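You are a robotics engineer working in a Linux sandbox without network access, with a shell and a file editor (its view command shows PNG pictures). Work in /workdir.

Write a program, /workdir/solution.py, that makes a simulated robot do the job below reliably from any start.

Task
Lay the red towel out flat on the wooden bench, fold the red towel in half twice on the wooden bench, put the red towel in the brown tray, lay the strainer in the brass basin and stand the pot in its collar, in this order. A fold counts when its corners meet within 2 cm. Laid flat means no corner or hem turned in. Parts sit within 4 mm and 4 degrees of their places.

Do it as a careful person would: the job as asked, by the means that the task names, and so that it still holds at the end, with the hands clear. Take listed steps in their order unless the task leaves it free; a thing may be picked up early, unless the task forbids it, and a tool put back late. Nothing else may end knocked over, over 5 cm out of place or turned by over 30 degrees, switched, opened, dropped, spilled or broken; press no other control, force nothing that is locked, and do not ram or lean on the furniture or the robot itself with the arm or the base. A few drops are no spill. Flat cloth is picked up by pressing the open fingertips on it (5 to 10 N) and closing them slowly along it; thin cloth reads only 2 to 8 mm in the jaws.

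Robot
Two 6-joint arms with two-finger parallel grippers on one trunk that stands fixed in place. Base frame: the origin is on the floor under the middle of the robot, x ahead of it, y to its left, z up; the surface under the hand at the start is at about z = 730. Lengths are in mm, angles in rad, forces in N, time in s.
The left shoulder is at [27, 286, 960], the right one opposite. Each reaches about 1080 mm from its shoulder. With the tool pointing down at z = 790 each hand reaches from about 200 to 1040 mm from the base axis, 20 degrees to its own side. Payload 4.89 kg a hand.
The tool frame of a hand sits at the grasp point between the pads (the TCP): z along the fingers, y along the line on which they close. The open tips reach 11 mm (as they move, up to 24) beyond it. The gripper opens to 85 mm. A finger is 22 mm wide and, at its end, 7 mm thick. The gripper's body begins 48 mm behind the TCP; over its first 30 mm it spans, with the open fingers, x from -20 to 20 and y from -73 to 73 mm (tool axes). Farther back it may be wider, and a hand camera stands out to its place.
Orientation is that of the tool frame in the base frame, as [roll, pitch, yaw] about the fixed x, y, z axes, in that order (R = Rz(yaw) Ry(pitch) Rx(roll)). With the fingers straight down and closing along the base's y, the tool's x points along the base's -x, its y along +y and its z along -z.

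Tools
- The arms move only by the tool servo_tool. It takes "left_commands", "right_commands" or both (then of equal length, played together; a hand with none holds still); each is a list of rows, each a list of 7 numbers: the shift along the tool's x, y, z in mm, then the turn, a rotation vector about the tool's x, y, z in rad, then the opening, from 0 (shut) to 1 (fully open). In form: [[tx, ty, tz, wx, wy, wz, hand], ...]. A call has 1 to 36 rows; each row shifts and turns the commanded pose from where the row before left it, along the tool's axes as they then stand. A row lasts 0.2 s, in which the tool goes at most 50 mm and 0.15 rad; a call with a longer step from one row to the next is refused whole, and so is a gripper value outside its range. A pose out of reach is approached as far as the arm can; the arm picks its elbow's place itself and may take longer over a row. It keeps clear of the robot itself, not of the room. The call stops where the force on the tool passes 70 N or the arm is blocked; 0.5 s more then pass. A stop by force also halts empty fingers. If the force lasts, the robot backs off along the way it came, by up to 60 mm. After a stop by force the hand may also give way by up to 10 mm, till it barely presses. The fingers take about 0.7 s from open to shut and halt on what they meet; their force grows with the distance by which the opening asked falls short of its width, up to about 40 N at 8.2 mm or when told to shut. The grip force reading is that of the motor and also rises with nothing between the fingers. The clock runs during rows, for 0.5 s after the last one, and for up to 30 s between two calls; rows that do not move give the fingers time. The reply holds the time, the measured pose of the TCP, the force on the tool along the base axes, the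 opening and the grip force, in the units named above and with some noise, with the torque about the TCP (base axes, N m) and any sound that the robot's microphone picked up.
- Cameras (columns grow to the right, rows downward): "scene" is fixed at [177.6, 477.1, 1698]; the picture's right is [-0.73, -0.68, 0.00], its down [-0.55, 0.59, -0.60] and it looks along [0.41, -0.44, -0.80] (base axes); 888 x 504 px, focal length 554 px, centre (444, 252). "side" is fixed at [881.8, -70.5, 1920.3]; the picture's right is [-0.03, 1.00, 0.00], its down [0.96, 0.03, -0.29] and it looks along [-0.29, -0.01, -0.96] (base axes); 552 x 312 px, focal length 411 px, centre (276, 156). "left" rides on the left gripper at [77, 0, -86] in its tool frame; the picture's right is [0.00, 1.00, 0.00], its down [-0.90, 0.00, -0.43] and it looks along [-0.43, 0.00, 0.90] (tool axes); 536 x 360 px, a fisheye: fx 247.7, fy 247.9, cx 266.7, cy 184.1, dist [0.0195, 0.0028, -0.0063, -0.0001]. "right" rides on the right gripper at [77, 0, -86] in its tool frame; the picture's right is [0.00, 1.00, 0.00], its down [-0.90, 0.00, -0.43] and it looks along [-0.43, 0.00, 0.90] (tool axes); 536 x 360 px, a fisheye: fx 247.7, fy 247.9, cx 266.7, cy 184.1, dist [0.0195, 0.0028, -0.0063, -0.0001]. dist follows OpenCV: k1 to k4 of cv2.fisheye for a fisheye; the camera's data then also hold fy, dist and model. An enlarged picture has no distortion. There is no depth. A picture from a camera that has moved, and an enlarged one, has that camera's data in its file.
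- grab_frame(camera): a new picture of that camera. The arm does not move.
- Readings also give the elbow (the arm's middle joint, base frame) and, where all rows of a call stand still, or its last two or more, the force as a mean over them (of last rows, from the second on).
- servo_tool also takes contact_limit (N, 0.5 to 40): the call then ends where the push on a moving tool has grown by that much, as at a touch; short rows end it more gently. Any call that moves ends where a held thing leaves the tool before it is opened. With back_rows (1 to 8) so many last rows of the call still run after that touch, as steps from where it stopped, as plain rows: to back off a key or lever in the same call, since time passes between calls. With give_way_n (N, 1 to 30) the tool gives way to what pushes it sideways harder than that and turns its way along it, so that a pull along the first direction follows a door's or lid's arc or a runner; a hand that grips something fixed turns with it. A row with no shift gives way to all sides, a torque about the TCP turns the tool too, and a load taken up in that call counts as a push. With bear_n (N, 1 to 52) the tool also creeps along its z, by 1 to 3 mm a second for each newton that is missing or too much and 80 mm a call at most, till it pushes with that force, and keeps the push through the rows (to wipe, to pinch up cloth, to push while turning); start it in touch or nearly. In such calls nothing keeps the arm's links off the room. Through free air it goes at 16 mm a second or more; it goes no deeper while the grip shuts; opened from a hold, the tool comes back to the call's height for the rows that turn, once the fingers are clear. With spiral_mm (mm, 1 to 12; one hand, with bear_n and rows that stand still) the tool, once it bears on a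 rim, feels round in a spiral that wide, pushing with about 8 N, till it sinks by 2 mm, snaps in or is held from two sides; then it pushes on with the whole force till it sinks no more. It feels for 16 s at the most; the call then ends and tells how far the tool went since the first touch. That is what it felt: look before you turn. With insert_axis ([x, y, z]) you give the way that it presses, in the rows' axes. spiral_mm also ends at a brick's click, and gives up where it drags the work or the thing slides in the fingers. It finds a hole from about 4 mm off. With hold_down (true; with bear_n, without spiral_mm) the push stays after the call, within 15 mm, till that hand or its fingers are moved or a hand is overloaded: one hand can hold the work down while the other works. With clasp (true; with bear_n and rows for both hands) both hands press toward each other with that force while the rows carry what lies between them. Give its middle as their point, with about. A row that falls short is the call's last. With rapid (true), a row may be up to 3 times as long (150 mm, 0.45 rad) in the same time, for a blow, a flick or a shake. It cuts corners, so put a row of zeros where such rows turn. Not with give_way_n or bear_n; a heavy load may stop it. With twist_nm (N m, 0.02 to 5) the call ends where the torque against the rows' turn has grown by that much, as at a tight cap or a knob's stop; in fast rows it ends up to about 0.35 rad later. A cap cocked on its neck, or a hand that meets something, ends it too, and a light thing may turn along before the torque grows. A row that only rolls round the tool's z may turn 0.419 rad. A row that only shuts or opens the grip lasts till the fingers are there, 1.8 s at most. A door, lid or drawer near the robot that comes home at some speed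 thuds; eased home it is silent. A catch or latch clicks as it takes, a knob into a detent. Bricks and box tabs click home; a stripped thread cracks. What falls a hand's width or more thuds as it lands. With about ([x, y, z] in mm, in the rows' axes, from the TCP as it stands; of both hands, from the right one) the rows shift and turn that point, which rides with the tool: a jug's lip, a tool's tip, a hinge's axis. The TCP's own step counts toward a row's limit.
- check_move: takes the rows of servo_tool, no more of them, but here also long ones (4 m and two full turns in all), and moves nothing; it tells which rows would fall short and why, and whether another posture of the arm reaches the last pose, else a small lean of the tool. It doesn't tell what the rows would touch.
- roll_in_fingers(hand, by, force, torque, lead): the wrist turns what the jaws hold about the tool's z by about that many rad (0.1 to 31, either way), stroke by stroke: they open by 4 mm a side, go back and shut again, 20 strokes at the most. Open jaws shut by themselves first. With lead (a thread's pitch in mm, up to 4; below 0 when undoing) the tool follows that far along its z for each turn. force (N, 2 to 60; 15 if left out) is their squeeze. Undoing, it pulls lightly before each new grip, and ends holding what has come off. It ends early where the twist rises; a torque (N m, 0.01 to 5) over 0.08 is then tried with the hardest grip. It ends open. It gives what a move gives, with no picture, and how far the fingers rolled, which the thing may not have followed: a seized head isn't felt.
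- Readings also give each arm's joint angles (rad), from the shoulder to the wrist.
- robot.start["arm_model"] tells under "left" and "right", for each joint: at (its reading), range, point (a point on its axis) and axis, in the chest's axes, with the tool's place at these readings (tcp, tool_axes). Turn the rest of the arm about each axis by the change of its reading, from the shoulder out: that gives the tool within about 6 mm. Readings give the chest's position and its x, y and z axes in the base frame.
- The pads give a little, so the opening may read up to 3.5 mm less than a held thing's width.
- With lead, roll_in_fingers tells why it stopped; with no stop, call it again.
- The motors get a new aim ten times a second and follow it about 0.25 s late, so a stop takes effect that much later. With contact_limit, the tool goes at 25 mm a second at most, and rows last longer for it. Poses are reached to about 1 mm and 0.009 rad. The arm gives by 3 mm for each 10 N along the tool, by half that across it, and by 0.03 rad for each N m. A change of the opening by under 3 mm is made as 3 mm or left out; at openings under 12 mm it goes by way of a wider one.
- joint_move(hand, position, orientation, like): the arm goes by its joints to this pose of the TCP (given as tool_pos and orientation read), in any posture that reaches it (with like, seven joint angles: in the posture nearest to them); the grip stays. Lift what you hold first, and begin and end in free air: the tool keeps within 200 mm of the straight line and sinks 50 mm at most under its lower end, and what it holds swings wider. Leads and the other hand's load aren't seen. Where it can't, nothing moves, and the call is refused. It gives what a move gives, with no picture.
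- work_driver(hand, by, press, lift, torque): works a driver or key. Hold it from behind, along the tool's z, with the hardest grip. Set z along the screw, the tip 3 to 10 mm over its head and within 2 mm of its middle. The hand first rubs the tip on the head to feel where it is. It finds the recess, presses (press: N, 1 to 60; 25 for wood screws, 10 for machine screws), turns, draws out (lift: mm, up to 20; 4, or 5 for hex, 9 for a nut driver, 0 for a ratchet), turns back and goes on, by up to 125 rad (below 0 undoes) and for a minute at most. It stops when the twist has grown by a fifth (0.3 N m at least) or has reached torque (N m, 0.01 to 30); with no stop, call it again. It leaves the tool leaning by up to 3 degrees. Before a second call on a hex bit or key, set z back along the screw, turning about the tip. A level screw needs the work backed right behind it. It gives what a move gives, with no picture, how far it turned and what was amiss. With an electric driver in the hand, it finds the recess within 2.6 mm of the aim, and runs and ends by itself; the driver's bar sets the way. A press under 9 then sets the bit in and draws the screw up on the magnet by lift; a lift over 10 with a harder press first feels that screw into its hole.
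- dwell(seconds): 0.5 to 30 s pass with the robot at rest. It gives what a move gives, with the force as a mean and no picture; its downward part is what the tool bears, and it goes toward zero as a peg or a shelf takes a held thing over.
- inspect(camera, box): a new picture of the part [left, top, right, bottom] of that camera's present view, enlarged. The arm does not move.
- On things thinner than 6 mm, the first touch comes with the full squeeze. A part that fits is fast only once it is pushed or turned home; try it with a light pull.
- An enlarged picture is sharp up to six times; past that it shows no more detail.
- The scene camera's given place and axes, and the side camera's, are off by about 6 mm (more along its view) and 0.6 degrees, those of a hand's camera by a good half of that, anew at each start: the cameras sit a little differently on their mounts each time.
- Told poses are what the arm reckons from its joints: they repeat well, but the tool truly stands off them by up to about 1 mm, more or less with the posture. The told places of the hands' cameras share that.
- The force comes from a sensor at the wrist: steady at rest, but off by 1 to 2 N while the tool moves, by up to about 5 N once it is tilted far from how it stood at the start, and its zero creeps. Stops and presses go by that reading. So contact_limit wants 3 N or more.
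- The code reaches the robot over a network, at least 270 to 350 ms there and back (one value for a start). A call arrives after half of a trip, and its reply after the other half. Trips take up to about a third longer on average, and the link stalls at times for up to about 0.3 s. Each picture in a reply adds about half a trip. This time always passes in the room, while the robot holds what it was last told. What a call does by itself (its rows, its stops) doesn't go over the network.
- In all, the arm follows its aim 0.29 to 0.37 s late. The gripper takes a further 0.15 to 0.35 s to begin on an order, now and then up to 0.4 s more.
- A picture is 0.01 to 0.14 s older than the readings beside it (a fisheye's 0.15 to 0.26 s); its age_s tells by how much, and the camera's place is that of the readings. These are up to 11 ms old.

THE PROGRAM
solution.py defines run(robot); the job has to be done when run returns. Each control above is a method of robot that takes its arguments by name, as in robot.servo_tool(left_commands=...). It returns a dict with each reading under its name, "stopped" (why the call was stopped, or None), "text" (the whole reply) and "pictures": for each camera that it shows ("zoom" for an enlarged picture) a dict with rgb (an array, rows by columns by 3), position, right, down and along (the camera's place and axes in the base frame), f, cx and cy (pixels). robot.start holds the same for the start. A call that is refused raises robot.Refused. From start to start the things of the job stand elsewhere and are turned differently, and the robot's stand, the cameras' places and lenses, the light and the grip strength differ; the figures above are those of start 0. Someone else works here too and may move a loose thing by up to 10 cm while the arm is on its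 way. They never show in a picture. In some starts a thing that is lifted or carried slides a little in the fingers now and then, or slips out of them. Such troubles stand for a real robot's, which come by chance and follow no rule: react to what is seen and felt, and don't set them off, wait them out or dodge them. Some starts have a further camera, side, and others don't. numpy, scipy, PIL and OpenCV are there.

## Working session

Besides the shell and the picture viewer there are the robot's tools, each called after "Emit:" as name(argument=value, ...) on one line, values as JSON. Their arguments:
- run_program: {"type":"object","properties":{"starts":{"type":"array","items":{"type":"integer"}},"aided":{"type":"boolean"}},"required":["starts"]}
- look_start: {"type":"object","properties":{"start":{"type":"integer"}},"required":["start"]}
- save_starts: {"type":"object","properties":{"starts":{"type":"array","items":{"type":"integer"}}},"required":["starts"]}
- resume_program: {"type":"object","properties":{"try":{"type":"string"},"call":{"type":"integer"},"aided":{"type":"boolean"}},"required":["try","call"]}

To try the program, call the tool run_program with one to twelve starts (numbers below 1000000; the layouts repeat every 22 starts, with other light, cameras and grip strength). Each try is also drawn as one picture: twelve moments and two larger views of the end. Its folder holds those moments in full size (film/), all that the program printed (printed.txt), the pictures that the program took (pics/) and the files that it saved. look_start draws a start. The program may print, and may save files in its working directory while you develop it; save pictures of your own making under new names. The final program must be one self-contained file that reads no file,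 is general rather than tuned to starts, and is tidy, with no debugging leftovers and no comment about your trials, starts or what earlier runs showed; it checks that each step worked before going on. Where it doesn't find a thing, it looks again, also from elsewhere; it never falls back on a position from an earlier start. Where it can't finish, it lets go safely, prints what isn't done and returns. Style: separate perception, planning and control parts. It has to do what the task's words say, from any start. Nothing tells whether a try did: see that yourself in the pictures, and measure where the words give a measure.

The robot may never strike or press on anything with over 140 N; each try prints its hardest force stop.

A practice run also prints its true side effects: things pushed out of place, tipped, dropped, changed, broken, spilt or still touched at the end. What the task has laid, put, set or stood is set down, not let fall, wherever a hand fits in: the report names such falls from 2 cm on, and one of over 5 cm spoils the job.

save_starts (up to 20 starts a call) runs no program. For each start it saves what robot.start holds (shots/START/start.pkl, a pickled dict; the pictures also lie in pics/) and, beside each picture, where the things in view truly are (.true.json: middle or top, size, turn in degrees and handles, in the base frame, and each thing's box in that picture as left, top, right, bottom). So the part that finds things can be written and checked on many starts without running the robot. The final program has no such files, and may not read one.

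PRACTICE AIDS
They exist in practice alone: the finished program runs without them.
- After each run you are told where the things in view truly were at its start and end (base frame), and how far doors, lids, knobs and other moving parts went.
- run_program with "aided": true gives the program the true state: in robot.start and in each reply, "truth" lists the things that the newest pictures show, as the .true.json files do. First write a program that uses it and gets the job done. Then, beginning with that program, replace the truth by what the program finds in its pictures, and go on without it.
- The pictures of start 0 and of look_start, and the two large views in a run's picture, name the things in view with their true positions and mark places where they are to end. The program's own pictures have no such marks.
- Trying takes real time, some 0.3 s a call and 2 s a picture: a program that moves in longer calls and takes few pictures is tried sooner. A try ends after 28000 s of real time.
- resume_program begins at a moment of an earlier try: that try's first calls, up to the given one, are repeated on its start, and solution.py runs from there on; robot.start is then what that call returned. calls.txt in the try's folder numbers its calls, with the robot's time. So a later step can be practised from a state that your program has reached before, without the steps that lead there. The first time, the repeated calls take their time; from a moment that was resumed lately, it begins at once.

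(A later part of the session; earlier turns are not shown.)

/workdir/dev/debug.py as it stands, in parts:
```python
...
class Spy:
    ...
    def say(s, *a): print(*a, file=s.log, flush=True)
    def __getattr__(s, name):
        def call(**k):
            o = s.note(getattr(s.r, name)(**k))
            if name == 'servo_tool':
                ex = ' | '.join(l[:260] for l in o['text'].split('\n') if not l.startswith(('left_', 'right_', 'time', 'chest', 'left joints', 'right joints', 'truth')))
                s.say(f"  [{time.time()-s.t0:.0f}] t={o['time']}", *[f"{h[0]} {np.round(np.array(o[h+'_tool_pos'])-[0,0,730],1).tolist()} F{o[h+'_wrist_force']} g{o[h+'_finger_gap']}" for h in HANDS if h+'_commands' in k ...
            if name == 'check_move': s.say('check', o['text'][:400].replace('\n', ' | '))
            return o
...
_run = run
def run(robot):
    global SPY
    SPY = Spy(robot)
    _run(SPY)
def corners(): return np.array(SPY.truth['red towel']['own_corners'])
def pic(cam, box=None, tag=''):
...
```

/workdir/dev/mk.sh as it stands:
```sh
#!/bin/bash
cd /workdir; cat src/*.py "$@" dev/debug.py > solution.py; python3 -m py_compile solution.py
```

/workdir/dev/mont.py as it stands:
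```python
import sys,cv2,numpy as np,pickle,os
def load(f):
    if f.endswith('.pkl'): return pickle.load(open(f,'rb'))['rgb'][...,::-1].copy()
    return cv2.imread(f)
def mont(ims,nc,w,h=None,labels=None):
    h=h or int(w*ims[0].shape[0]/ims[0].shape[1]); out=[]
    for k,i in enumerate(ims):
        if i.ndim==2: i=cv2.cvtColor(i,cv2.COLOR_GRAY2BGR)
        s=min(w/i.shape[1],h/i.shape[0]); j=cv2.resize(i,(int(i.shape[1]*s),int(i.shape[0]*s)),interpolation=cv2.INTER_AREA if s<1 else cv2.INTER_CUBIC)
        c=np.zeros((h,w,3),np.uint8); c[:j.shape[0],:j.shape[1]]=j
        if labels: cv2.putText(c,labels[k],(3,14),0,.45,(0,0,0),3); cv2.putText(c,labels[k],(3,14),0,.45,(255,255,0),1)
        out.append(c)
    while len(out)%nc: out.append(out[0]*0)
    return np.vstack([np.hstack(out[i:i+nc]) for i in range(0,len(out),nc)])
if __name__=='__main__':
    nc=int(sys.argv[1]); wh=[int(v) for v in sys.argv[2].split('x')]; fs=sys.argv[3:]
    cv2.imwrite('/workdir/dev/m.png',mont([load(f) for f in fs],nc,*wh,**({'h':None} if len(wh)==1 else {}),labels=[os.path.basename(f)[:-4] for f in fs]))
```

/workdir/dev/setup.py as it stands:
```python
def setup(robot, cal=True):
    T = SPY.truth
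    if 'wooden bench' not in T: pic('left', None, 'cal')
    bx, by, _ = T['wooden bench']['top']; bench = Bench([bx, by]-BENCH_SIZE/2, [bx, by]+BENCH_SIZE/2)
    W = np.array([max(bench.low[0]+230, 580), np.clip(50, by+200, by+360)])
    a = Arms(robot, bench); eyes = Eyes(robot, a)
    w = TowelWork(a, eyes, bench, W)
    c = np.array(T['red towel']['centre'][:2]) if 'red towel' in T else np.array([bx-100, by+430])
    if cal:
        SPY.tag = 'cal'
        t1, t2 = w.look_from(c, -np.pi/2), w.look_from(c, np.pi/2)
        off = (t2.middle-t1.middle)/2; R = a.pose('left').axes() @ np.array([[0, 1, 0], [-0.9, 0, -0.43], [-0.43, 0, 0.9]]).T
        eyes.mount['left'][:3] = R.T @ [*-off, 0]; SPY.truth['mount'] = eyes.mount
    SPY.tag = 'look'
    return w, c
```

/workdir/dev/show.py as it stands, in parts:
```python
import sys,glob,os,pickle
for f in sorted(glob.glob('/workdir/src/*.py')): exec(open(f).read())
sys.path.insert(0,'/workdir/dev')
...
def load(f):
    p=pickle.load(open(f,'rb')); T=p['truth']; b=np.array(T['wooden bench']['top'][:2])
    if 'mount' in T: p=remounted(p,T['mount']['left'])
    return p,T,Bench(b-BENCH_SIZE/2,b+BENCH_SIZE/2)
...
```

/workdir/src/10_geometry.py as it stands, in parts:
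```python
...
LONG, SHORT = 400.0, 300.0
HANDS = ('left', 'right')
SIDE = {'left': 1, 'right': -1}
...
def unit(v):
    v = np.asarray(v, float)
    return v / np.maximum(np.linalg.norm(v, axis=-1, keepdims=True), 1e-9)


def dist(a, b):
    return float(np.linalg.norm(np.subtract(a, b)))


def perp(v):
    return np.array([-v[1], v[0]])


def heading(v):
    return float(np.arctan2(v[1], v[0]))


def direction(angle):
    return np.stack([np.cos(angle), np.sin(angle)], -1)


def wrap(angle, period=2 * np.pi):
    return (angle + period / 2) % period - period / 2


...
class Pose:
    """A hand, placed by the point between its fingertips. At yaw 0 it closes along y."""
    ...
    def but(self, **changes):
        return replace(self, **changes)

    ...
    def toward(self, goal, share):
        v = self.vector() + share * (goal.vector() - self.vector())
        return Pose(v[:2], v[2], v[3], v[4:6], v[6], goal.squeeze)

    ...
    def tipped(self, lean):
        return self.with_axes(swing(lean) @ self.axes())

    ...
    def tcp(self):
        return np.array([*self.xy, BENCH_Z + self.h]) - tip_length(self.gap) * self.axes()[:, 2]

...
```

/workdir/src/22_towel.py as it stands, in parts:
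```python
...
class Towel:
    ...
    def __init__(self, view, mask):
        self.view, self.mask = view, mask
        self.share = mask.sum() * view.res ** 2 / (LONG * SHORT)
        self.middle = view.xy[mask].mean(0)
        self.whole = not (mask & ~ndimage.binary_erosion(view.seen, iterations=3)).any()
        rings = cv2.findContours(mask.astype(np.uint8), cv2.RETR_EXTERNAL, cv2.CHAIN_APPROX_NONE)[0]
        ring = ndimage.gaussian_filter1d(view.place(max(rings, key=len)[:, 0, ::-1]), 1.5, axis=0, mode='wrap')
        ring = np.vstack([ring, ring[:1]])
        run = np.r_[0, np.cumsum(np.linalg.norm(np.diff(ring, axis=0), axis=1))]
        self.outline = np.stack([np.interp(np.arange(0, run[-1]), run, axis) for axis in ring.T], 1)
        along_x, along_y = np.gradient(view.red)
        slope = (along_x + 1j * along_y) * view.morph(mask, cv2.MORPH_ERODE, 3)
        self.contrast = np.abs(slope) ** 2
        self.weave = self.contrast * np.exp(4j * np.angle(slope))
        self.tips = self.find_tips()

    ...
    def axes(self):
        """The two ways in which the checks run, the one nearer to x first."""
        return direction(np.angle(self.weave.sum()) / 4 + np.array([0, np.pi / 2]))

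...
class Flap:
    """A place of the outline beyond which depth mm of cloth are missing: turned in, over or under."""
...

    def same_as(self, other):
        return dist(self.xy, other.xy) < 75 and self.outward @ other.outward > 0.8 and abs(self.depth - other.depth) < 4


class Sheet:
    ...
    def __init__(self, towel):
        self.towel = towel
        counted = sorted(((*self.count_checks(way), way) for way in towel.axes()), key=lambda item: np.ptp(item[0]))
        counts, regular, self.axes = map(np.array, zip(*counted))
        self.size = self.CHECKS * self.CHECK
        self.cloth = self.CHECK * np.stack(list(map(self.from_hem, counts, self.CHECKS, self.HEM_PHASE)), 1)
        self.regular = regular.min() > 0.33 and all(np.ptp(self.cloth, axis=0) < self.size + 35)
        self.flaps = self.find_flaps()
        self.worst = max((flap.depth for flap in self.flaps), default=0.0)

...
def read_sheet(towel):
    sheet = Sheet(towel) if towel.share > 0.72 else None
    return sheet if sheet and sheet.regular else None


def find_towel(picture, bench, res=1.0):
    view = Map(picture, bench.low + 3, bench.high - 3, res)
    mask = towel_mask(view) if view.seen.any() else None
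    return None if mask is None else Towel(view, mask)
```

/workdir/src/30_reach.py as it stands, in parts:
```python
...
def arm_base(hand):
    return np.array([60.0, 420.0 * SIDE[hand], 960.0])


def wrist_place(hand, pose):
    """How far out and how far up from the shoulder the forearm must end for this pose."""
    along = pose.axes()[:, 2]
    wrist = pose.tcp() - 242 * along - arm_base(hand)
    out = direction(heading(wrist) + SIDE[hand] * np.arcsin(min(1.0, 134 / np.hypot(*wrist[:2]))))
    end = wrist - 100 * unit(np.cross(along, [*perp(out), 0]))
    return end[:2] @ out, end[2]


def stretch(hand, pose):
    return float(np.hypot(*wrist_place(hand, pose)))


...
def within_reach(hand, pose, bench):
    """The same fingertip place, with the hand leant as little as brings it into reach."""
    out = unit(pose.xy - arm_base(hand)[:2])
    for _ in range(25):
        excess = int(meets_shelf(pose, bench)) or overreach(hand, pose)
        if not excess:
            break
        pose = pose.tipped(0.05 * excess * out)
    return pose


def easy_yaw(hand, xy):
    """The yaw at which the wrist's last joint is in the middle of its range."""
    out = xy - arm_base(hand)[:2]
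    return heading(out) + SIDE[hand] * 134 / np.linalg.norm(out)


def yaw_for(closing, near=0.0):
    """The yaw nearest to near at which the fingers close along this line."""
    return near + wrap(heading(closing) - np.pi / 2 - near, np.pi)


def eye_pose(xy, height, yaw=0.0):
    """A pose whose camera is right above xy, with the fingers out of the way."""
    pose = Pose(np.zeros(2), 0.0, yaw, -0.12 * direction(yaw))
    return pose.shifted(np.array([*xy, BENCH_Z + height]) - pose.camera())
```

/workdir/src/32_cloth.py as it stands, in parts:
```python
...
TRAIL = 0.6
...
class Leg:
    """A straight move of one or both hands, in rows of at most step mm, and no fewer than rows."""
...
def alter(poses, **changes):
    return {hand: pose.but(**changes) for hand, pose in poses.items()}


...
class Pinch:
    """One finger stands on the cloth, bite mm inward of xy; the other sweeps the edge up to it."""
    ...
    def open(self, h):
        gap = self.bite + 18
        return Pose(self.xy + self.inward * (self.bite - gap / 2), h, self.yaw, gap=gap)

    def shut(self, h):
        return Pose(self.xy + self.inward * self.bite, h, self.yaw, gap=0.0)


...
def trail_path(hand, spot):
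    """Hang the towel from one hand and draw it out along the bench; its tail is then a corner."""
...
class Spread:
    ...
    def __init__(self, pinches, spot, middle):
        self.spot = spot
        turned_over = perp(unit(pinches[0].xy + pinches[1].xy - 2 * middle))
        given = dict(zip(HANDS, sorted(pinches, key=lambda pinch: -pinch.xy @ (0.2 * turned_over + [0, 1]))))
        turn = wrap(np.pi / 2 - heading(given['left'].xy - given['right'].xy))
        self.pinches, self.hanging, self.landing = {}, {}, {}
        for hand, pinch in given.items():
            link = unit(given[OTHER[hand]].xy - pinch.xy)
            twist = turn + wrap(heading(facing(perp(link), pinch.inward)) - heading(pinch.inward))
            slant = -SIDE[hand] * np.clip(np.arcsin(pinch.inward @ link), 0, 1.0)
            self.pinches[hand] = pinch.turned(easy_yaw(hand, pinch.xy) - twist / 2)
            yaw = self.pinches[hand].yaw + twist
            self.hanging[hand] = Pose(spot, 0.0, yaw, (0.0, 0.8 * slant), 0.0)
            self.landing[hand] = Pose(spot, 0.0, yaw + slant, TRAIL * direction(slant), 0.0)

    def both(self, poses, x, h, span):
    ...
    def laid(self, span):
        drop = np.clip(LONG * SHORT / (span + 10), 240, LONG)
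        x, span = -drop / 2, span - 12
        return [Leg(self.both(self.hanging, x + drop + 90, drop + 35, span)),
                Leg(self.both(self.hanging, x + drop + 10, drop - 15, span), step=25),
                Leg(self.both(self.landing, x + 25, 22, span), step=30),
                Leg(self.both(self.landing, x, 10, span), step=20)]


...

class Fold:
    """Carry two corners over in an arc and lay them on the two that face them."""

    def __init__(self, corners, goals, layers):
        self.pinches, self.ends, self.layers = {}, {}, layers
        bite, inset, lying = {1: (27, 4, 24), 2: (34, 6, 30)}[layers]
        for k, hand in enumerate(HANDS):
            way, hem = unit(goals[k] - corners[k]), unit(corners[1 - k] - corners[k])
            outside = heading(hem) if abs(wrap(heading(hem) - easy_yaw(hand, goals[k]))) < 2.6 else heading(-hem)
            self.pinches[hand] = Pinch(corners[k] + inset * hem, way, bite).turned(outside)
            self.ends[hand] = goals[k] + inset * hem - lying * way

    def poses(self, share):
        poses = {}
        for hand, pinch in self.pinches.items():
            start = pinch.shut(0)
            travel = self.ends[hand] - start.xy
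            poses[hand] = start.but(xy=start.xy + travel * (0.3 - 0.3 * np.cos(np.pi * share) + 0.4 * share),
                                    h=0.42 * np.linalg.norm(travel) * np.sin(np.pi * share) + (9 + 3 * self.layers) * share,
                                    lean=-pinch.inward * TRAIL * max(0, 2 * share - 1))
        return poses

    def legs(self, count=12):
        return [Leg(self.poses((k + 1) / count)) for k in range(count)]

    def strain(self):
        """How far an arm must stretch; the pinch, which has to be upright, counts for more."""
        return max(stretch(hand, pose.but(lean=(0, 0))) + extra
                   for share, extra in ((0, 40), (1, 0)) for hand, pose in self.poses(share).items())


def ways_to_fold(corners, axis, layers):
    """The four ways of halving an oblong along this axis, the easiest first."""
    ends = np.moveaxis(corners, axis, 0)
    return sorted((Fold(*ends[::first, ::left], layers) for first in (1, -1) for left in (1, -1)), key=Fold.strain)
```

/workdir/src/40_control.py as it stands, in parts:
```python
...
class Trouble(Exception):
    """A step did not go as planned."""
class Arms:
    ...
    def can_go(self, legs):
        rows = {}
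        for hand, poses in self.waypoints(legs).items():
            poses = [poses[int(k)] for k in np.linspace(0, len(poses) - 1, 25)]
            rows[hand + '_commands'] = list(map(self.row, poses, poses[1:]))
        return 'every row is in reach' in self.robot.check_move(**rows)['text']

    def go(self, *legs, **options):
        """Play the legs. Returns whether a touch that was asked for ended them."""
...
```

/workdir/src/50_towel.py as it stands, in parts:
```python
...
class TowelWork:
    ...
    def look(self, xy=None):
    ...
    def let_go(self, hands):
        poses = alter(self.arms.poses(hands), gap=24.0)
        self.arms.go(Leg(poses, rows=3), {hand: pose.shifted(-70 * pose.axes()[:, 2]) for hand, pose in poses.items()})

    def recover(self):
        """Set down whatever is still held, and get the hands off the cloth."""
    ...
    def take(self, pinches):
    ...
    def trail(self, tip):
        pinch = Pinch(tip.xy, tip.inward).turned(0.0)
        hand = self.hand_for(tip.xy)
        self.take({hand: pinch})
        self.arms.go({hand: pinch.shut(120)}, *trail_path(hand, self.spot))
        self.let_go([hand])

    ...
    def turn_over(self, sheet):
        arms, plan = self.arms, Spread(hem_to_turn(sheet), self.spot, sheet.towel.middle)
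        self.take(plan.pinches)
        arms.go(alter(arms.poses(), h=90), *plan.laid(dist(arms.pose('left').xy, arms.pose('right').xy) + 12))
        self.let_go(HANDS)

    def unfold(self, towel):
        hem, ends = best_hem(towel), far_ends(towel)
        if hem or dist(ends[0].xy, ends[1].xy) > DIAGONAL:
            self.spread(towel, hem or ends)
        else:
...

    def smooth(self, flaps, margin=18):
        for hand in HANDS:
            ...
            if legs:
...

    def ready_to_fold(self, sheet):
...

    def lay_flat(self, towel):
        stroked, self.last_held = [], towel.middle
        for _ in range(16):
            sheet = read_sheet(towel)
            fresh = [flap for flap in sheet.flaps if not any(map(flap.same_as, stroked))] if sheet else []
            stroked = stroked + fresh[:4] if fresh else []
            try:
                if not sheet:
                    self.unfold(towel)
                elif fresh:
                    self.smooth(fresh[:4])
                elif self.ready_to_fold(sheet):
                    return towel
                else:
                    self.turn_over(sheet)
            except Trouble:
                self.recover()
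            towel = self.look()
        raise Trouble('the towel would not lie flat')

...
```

View /workdir/dev/m.png

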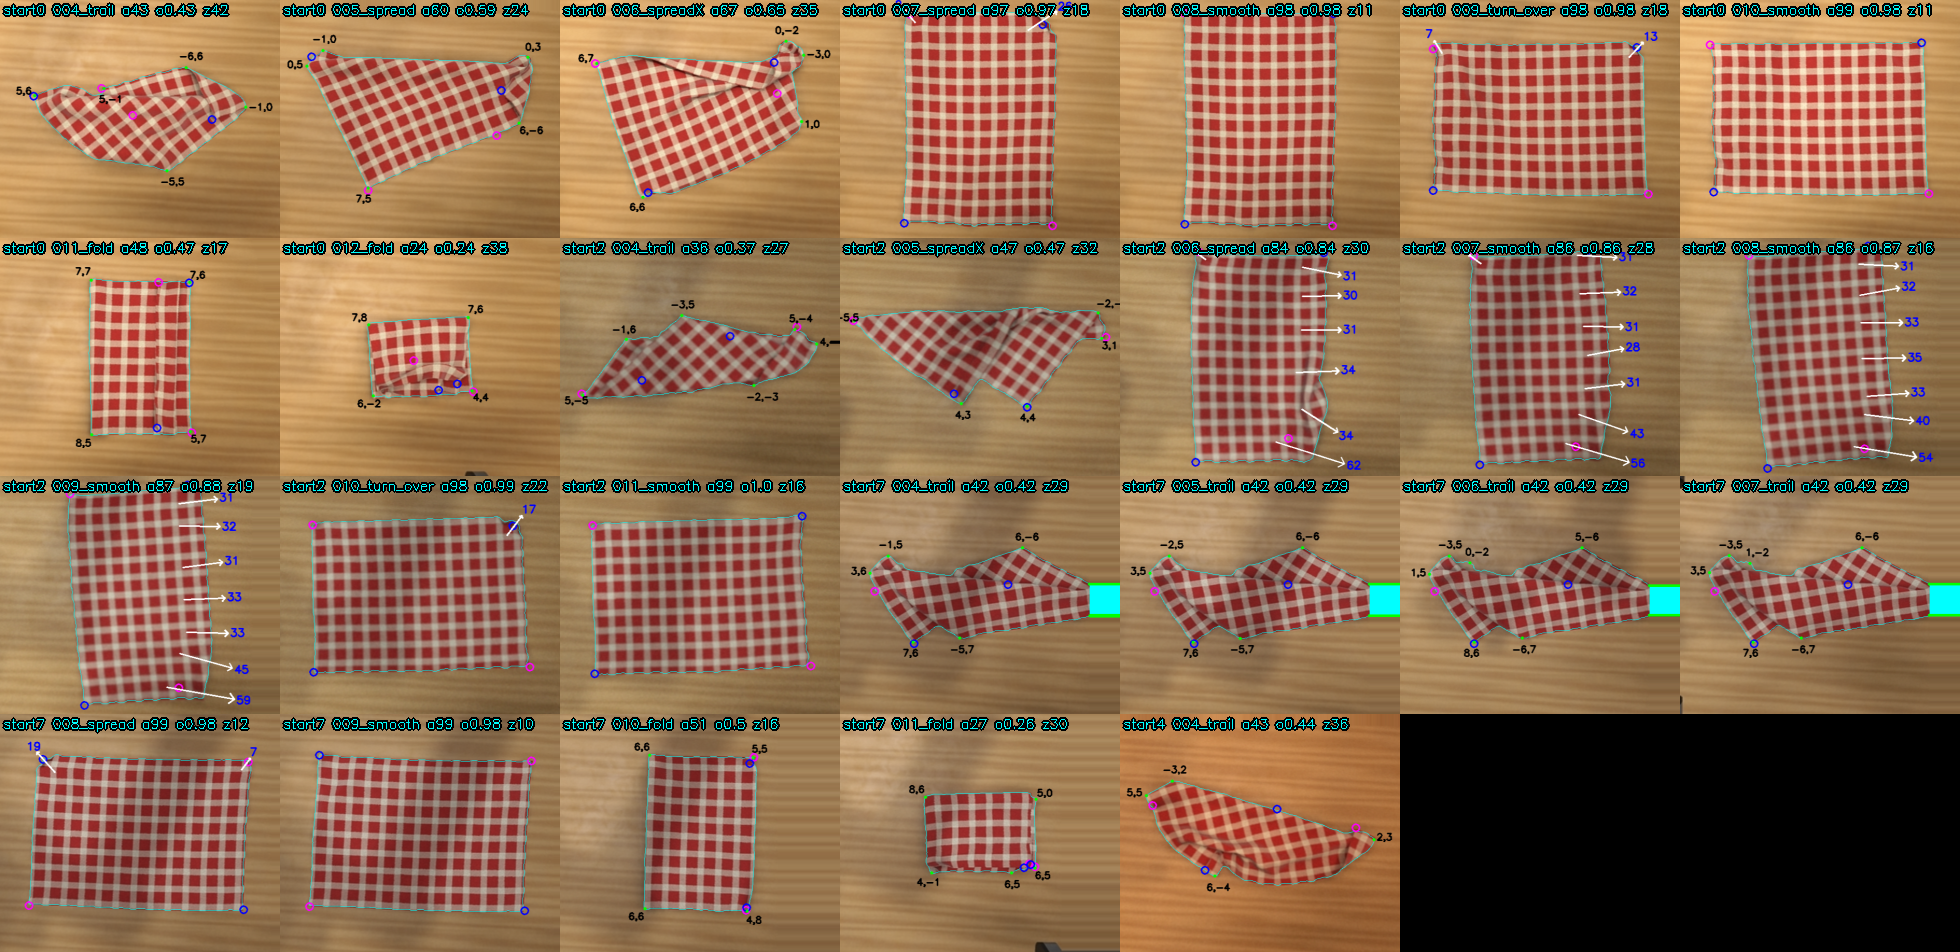

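```bash
cd /workdir && python3 dev/show.py 8 245 $(for s in 5 10; do ls runs/023_start$s/p*.pkl | tail -n +4; done); grep -A14 "== fold" runs/023_start{0,7}/log.txt -h | cut -c1-150
```

```text
== fold
check left hand would fall short: row 15, 16, 17, 18 (row 15: joint 6 at its end (1 is at the shoulder); short by 5.0 mm and 0.052 rad; another postur
check every row is in reach
  [363] t=224.5 l [685.0, -111.1, 132.3] F[-0.5, -0.1, -0.2] g45.6 r [408.9, -114.6, 130.2] F[0.7, 0.0, -0.4] g45.6 
  [365] t=226.8 l [685.9, -111.1, 23.7] F[0.0, 0.2, 3.0] g45.6 r [408.6, -115.0, 23.5] F[0.4, -0.1, 2.3] g45.6 
  [372] t=229.8 l [685.5, -86.6, 30.2] F[0.0, -1.1, -0.9] g1.7 r [407.3, -93.0, 30.8] F[0.1, 0.0, -0.7] g2.0 
  [385] t=234.1 l [687.3, 282.0, 33.4] F[2.4, -0.6, 0.9] g1.7 r [404.9, 274.5, 31.6] F[1.2, 1.1, -0.4] g2.0 
  [394] t=237.4 l [687.4, 320.9, 91.3] F[1.5, -1.0, 0.3] g23.5 r [402.0, 308.9, 92.0] F[1.0, 1.0, -0.6] g23.5 
  [399] t=242.7 l [647.0, 81.5, 406.1] F[0.3, -0.5, -0.9] g85.1 r [521.4, -390.6, 257.5] F[0.5, -0.1, -0.4] g85.1 
pic 11 fold [[403, 230, 735], [404, 289, 737], [693, 294, 731], [684, 227, 735]] 0.47 747.0
== fold
check every row is in reach
  [403] t=247.7 l [411.6, 285.9, 130.6] F[-0.2, -0.7, -0.6] g52.4 r [406.1, 105.3, 131.1] F[0.1, 0.1, 0.0] g52.4 
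  [406] t=249.8 l [411.2, 285.6, 21.9] F[-1.3, 0.4, 3.0] g52.4 r [407.1, 104.6, 22.5] F[0.1, 0.2, 5.0] g52.9 
  [419] t=252.8 l [436.8, 285.5, 29.9] F[-0.4, -0.8, -0.6] g1.7 r [432.4, 104.0, 29.6] F[-0.3, 0.1, -0.1] g3.1 
  [437] t=256.2 l [677.3, 282.8, 35.6] F[2.1, -2.9, -0.4] g1.1 r [678.8, 103.3, 35.6] F[1.0, -1.0, -0.5] g2.8 
  [457] t=263.6 l [717.0, 282.6, 92.4] F[1.8, -2.0, -1.2] g23.5 r [710.7, 97.6, 95.9] F[1.1, -1.4, 0.3] g24.1 
  [461] t=267.5 l [647.7, 79.5, 406.3] F[0.4, -0.3, -1.3] g85.1 r [520.3, -391.0, 259.4] F[0.0, 0.1, 0.0] g85.1 
pic 12 fold [[628, 176, 733], [673, 260, 736], [688, 291, 731], [685, 224, 734]] 0.24 768.0
--
== fold
check every row is in reach
  [150] t=113.6 l [403.7, -213.9, 131.4] F[0.5, -0.3, 0.7] g45.2 r [685.4, -230.1, 130.9] F[0.3, -0.3, -0.3] g45.2 
  [152] t=115.7 l [404.3, -214.7, 23.2] F[-0.6, -0.9, 5.0] g45.6 r [686.1, -230.3, 22.9] F[0.4, 0.7, 2.5] g45.6 
  [159] t=119.3 l [403.9, -190.9, 29.9] F[0.9, 0.2, -0.5] g1.3 r [686.4, -207.9, 31.3] F[0.0, 1.4, 0.4] g2.4 
  [167] t=122.8 l [415.9, 179.2, 33.7] F[2.2, 0.8, -0.3] g1.3 r [692.4, 161.6, 32.7] F[-1.1, -0.7, 1.9] g2.4 
  [173] t=125.9 l [417.1, 218.8, 90.4] F[2.1, 0.6, 0.4] g24.4 r [680.4, 189.0, 95.2] F[-1.2, -0.2, 1.8] g23.7 
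  [177] t=131.9 l [646.1, -11.0, 406.0] F[-0.9, 0.2, 1.0] g84.8 r [520.0, -480.4, 260.2] F[0.9, 1.2, 0.0] g85.3 
pic 10 fold [[412, 189, 737], [424, 181, 744], [707, 174, 745], [702, 175, 731]] 0.5 746.0
== fold
check every row is in reach
  [182] t=137.3 l [420.8, 187.9, 130.9] F[0.4, -0.3, 0.5] g51.7 r [413.1, -8.3, 128.1] F[0.1, 0.8, -0.4] g51.9 
  [184] t=139.5 l [421.8, 188.8, 22.6] F[-0.2, -0.1, 6.0] g51.9 r [415.8, -6.9, 22.1] F[0.0, 0.9, 2.6] g52.4 
  [193] t=143.0 l [446.8, 187.2, 29.8] F[0.1, -1.1, 0.3] g2.4 r [442.6, -8.0, 30.7] F[0.5, 1.6, -0.6] g3.6 
  [203] t=146.3 l [691.9, 175.0, 35.4] F[-2.0, 1.0, 0.5] g2.4 r [685.3, -17.2, 34.9] F[1.7, 3.1, -1.7] g3.6 
  [212] t=150.3 l [731.5, 173.5, 91.9] F[-2.6, 1.5, 0.6] g23.9 r [724.0, -19.5, 92.7] F[1.3, 2.8, -2.5] g24.4 
  [214] t=154.4 l [645.3, -10.2, 405.6] F[-0.2, -0.3, 1.3] g85.3 r [519.6, -480.6, 260.3] F[1.1, 0.9, -0.7] g85.3 
pic 11 fold [[696, 173, 749], [703, 163, 741], [701, 184, 738], [697, 176, 731]] 0.26 760.0
```

View /workdir/dev/m.png

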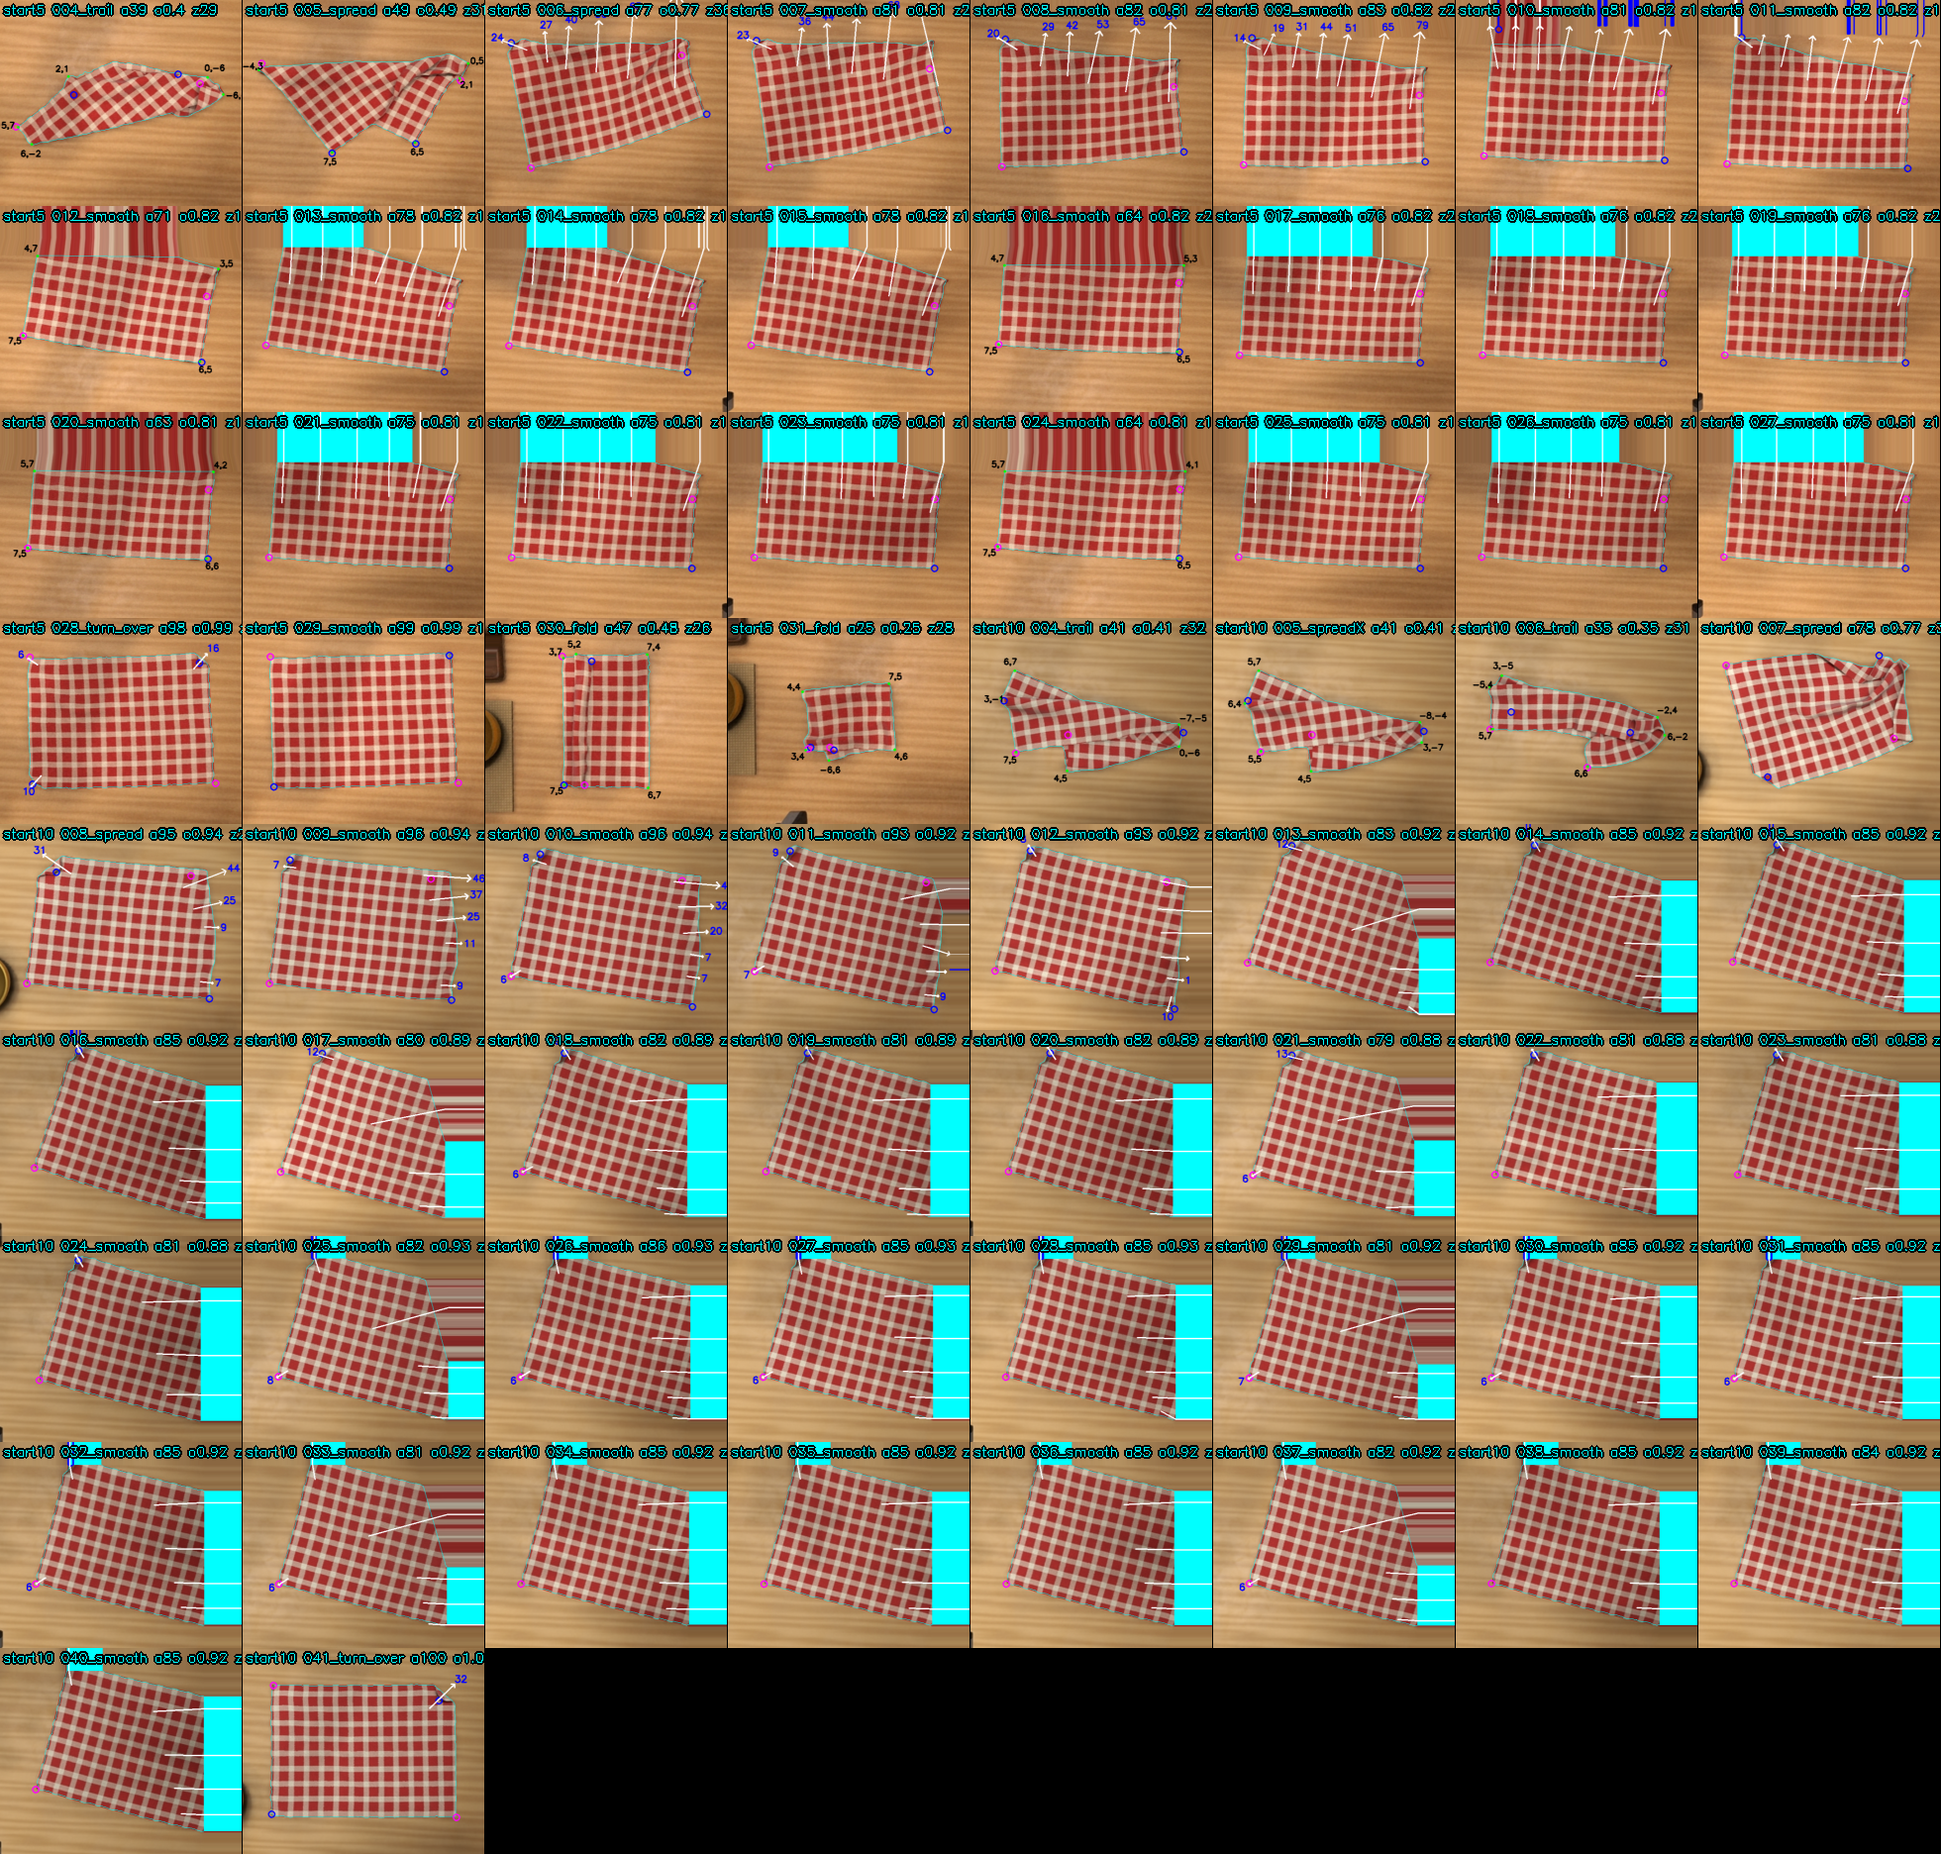

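```bash
cd /workdir && python3 - <<'E'
import pickle,glob
for f in sorted(glob.glob('runs/023_start2/p*.pkl'))[2:5]+sorted(glob.glob('runs/023_start4/p*.pkl'))[2:]:
    s=pickle.load(open(f,'rb'))['state']; print(f[5:],s['left_joint angles'],s['right_joint angles'])
E
tail -5 runs/023_start4/calls.txt | cut -c1-300;  tail -5 runs/023_start2/calls.txt | cut -c1-300; ls runs/023_start2; grep -n inspect runs/023_start{0,2,5,7}/calls.txt | awk -F: '{print $1,$3}' | awk '{printf "%s %s; ", substr($1,10,6), $2}'
```

```text
023_start2/p003_look.pkl [0.229, 0.419, 0.0, 1.052, 1.358, 1.546, 0.229] [-0.297, -0.052, 0.0, 2.019, 1.969, 1.571, -0.297]
023_start2/p004_trail.pkl [0.351, 0.548, 0.0, 0.859, 1.293, 1.529, 0.349] [-0.295, -0.052, 0.0, 2.019, 1.969, 1.571, -0.295]
023_start2/p005_spreadX.pkl [0.356, 0.539, 0.0, 0.873, 1.306, 1.534, 0.358] [-0.293, -0.051, 0.0, 2.018, 1.97, 1.573, -0.293]
023_start4/p003_look.pkl [-0.154, 0.775, 0.0, 0.485, 1.192, 1.585, -0.148] [-0.009, 0.15, 0.0, 1.808, 1.958, 1.571, -0.009]
023_start4/p004_trail.pkl [0.15, 0.564, 0.0, 0.831, 1.278, 1.55, 0.152] [-0.009, 0.15, 0.0, 1.806, 1.957, 1.571, -0.009]
17 53.2 s servo_tool
18 58.5 s servo_tool
19 63.2 s servo_tool
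20 69.8 s servo_tool
21 72.8 s servo_tool
57 232.8 s inspect
58 233.9 s check_move
59 239.8 s servo_tool
60 242.8 s servo_tool
61 244.2 s servo_tool
calls.txt
film
film.png
log.txt
p001_cal.pkl
p002_cal.pkl
p003_look.pkl
p004_trail.pkl
p005_spreadX.pkl
p006_spread.pkl
p007_smooth.pkl
p008_smooth.pkl
p009_smooth.pkl
p010_turn_over.pkl
p011_smooth.pkl
pics
printed.txt
solution.py
start0 2; start0 4; start0 6; start0 14; start0 23; start0 32; start0 41; start0 45; start0 53; start0 57; start0 66; start0 74; start2 2; start2 4; start2 6; start2 14; start2 23; start2 32; start2 37; start2 42; start2 46; start2 54; start2 57; start5 2; start5 4; start5 6; start5 14; start5 23; start5 32; start5 37; start5 42; start5 47; start5 52; start5 54; start5 59; start5 61; start5 63; start5 65; start5 71; start5 73; start5 75; start5 77; start5 80; start5 82; start5 84; start5 86; start5 90; start5 92; start5 94; start5 96; start5 103; start5 108; start5 116; start5 124; start7 2; start7 4; start7 6; start7 14; start7 16; start7 18; start7 20; start7 29; start7 33; start7 41; start7 49; 
```

```bash
cd /workdir && cat > dev/t_corn.py <<'E'
import sys; sys.argv, args = sys.argv[:1], sys.argv[1:]
exec(open('/workdir/dev/show.py').read().split("if __name__")[0])
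for f in args:
    p,T,bench=load(f); t=find_towel(p,bench); K=np.array(T['red towel']['own_corners'])
    print(f[5:-4],np.round(T['mount']['left'],3),*[f'{c.round().astype(int)}{(c-(k:=K[np.argmin(np.linalg.norm(K[:,:2]-c,axis=1))])[:2]).round(1)} z{k[2]-730:.0f}' for c in t.corners().reshape(4,2)],sep='\n   ')
E
python3 dev/t_corn.py runs/023_start0/p010* runs/023_start2/p011* runs/023_start5/p029* runs/023_start7/p009*
```

```text
023_start0/p010_smooth
   [-1.147 -0.043 -0.012  0.     0.     0.   ]
   [ 404 -120][-1.2  5.3] z1
   [401 286][-0.   2.8] z6
   [ 689 -115][0.4 3.2] z1
   [692 294][-0.4 -3.4] z1
023_start2/p011_smooth
   [3.511 0.453 0.157 0.    0.    0.   ]
   [ 399 -143][-2.4 -3. ] z12
   [383 262][ 0.4 -1.5] z16
   [ 688 -134][1.5 2.5] z7
   [671 275][-0.7 -6.2] z2
023_start5/p029_smooth
   [5.221 1.351 0.439 0.    0.    0.   ]
   [ 411 -156][ 3.3 -1.6] z1
   [400 250][-5.   4.2] z18
   [ 701 -147][ 2.5 -0.8] z8
   [687 261][-2.  -4.7] z1
023_start7/p009_smooth
   [-4.864 -1.812 -0.609  0.     0.     0.   ]
   [ 399 -218][-0.7 -1.3] z8
   [413 190][ 2.  -1.8] z8
   [ 689 -235][-2.7  0.9] z6
   [702 175][ 1.9 -4.2] z1
```

```bash
cd /workdir && python3 - <<'E'
s=open('src/30_reach.py').read()
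a,b=s.index('def wrist_place'),s.index('def stretch')
s=s[:a]+'''def wrist_frame(hand, pose):
    """The wrist as seen from the arm's base, the way the arm points, and the wrist's middle axis."""
    along = pose.axes()[:, 2]
    wrist = pose.tcp() - 242 * along - arm_base(hand)
    out = direction(heading(wrist) + SIDE[hand] * np.arcsin(min(1.0, 134 / np.hypot(*wrist[:2]))))
    return wrist, out, unit(np.cross(along, [*perp(out), 0]))


def wrist_place(hand, pose):
    """How far out and how far up from the shoulder the forearm must end for this pose."""
    wrist, out, middle_axis = wrist_frame(hand, pose)
    end = wrist - 100 * middle_axis
    return end[:2] @ out, end[2]


def wrist_roll(hand, pose):
    """The angle of the arm's last joint."""
    _, out, middle_axis = wrist_frame(hand, pose)
    x, y, _ = middle_axis @ pose.axes()
    rough = pose.yaw - heading(out)
    return rough + wrap(np.arctan2(-y, -x) - rough)


'''+s[b:]
s=s.replace('''        pose = pose.tipped(0.05 * excess * out)
    return pose
''','''        pose = pose.tipped(0.05 * excess * out)
    roll = wrist_roll(hand, pose)
    return pose.but(yaw=pose.yaw + np.clip(roll, -2.9, 2.9) - roll)
''')
s=s.replace('''def eye_pose(''','''def untwisted(hand, poses):
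    """The poses of one grip, all turned by the same half turns, so that the last joint has most room."""
    choices = [[pose.but(yaw=pose.yaw + turns * np.pi) for pose in poses] for turns in range(-2, 3)]
    return min(choices, key=lambda choice: max(abs(wrist_roll(hand, pose)) for pose in choice))


def eye_pose(''')
open('src/30_reach.py','w').write(s)

s=open('src/32_cloth.py').read()
s=s.replace('''            self.pinches[hand] = pinch.turned(easy_yaw(hand, pinch.xy) - twist / 2)
            yaw = self.pinches[hand].yaw + twist
            self.hanging[hand] = Pose(spot, 0.0, yaw, (0.0, 0.8 * slant), 0.0)
            self.landing[hand] = Pose(spot, 0.0, yaw + slant, TRAIL * direction(slant), 0.0)
''','''            yaw, xy = yaw_for(pinch.inward), spot + [-120, 170 * SIDE[hand]]
            taking, self.hanging[hand], self.landing[hand] = untwisted(hand, [
                Pose(pinch.xy, 0.0, yaw), Pose(xy + [350, 0], 330, yaw + twist, (0.0, 0.8 * slant), 0.0),
                Pose(xy, 0.0, yaw + twist + slant, TRAIL * direction(slant), 0.0)])
            self.pinches[hand] = replace(pinch, yaw=taking.yaw)
''')
s=s.replace("x, span = -drop / 2, span - 12","x, span = 20 - drop / 2, span - 12")
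s=s.replace("np.clip(LONG * SHORT / (span + 10), 240, LONG)","np.clip(LONG * SHORT / (span + 25), 240, LONG)")
a,b=s.index('class Fold'),s.index('    def legs(')
s=s[:a]+'''class Fold:
    """Carry two corners over in an arc and lay them on the two that face them."""

    def __init__(self, corners, goals, layers):
        self.pinches, self.ends, self.curls = {}, {}, []
        for k, hand in enumerate(HANDS):
            way, hem = unit(goals[k] - corners[k]), unit(corners[1 - k] - corners[k])
            if layers == 1:
                pinch, back = Pinch(corners[k], unit(hem + way), 29).turned(0.0), unit(hem - way)
                twist = wrap(heading(-back) - heading(pinch.inward))
                start, end = untwisted(hand, [pinch.shut(0), Pose(goals[k] + 27 * back, 10, pinch.yaw + twist, TRAIL * back, 0.0)])
                self.curls.append(Flap(goals[k], -back, 45))
            else:
                pinch = Pinch(corners[k] + 4 * hem, way, 32).turned(heading(hem))
                start, end = pinch.shut(0), Pose(goals[k] + 4 * hem - 28 * way, 15, pinch.yaw, -TRAIL * way, 0.0)
                self.curls.append(Flap(goals[k] + 14 * hem, way, 45))
            self.pinches[hand], self.ends[hand] = replace(pinch, yaw=start.yaw), end

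    def poses(self, share):
        poses = {}
        for hand, pinch in self.pinches.items():
            start, end = pinch.shut(0), self.ends[hand]
            pose = start.toward(end, 0.3 - 0.3 * np.cos(np.pi * share) + 0.4 * share)
            poses[hand] = pose.but(h=pose.h + 0.42 * dist(start.xy, end.xy) * np.sin(np.pi * share),
                                   lean=end.lean * max(0, 2 * share - 1))
        return poses

'''+s[b:]
open('src/32_cloth.py','w').write(s)

s=open('src/22_towel.py').read()
s=s.replace("ndimage.binary_erosion(view.seen, iterations=3)","ndimage.binary_erosion(view.seen, iterations=3, border_value=1)")
s=s.replace('''    def same_as(self, other):
        return dist(self.xy, other.xy) < 75 and self.outward @ other.outward > 0.8 and abs(self.depth - other.depth) < 4

''','')
s=s.replace("        self.worst = max(","        self.missing = sum(flap.depth for flap in self.flaps)\n        self.worst = max(")
open('src/22_towel.py','w').write(s)

s=open('src/50_towel.py').read()
s=s.replace("*trail_path(hand, self.spot))","*trail_path(hand, np.minimum(self.spot, self.bench.high - 310)))")
a=s.index('    def lay_flat')
s=s[:a]+'''    def smooth_out(self, towel):
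        """Stroke out the flaps for as long as that helps: those that lie underneath stay."""
        sheet = read_sheet(towel)
        for margin in (16, 24, 16, 24):
            if not sheet or not sheet.flaps:
                break
            before, flaps = sheet, sheet.flaps[:4]
            self.smooth(flaps, margin)
            towel = self.look()
            sheet = read_sheet(towel)
            if sheet and (sheet.worst < 8 or before.missing - sheet.missing < 0.3 * sum(flap.depth for flap in flaps)):
                break
        return towel

    def lay_flat(self, towel):
        self.last_held, turned = towel.middle, False
        for _ in range(14):
            try:
                sheet = read_sheet(towel)
                if sheet and (turned or sheet.worst < 35):
                    towel = self.smooth_out(towel)
                    sheet = read_sheet(towel)
                if sheet and self.ready_to_fold(sheet):
                    return towel
                turned = sheet is not None
                self.turn_over(sheet) if sheet else self.unfold(towel)
            except Trouble:
                self.recover()
            towel = self.look()
        raise Trouble('the towel would not lie flat')

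    def fold(self, corners, axis, layers):
        arms = self.arms
        for plan in ways_to_fold(corners, axis, layers):
            if arms.can_go([Leg(alter(plan.poses(0), h=110)), Leg(plan.poses(0)), *plan.legs()]):
                self.take(plan.pinches)
                arms.go(*plan.legs())
                self.let_go(HANDS)
                return plan
        raise Trouble('the towel lies where it cannot be folded')


'''
open('src/50_towel.py','w').write(s)
s=open('dev/debug.py').read()
s=s.replace("            if name == 'check_move'","            if name == 'servo_tool' and 'reach' in o['text']: s.say('   joints', o['left_joint angles'], o['right_joint angles'])\n            if name == 'check_move'")
open('dev/debug.py','w').write(s)
E
cat > dev/e19.py <<'E'
def run(robot):
    w, c = setup(robot)
    t = w.lay_flat(w.look(c)); print('flat', SPY.n, SPY.state['time'], SPY.truth['red towel']['lies_open'])
    for axis, layers in ((1, 1), (0, 2)):
        p = w.fold(t.corners(), axis, layers); t = w.look(); w.smooth(p.curls); t = w.look()
E
python3 - <<'E'
s=open('/workdir/dev/debug.py').read()
s=s.replace("    _run(SPY)\n","    try: _run(SPY)\n    except Exception as e:\n        import traceback; SPY.say(traceback.format_exc()); print('EXC', repr(e)[:150])\n")
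open('/workdir/dev/debug.py','w').write(s)
import glob,pickle
for f in sorted(glob.glob('/workdir/src/*.py')): exec(open(f).read())
class R: pass
for f in glob.glob('/workdir/runs/023_start2/p00[1-3]*.pkl')+glob.glob('/workdir/runs/014*/p*end.pkl'):
    r=R(); r.start=pickle.load(open(f,'rb'))['state']; a=Arms(r,None)
    print([(round(wrist_roll(h,a.pose(h)),2), r.start[h+'_joint angles'][-1]) for h in HANDS])
E
dev/mk.sh dev/setup.py dev/e19.py
```

```text
[(np.float64(1.67), 1.665), (np.float64(0.3), -0.297)]
[(np.float64(0.23), 0.229), (np.float64(0.3), -0.297)]
[(np.float64(-1.15), -1.154), (np.float64(0.29), -0.295)]
[(np.float64(-1.5), -1.499), (np.float64(1.46), -1.463)]
[(np.float64(-1.5), -1.499), (np.float64(1.46), -1.463)]
```

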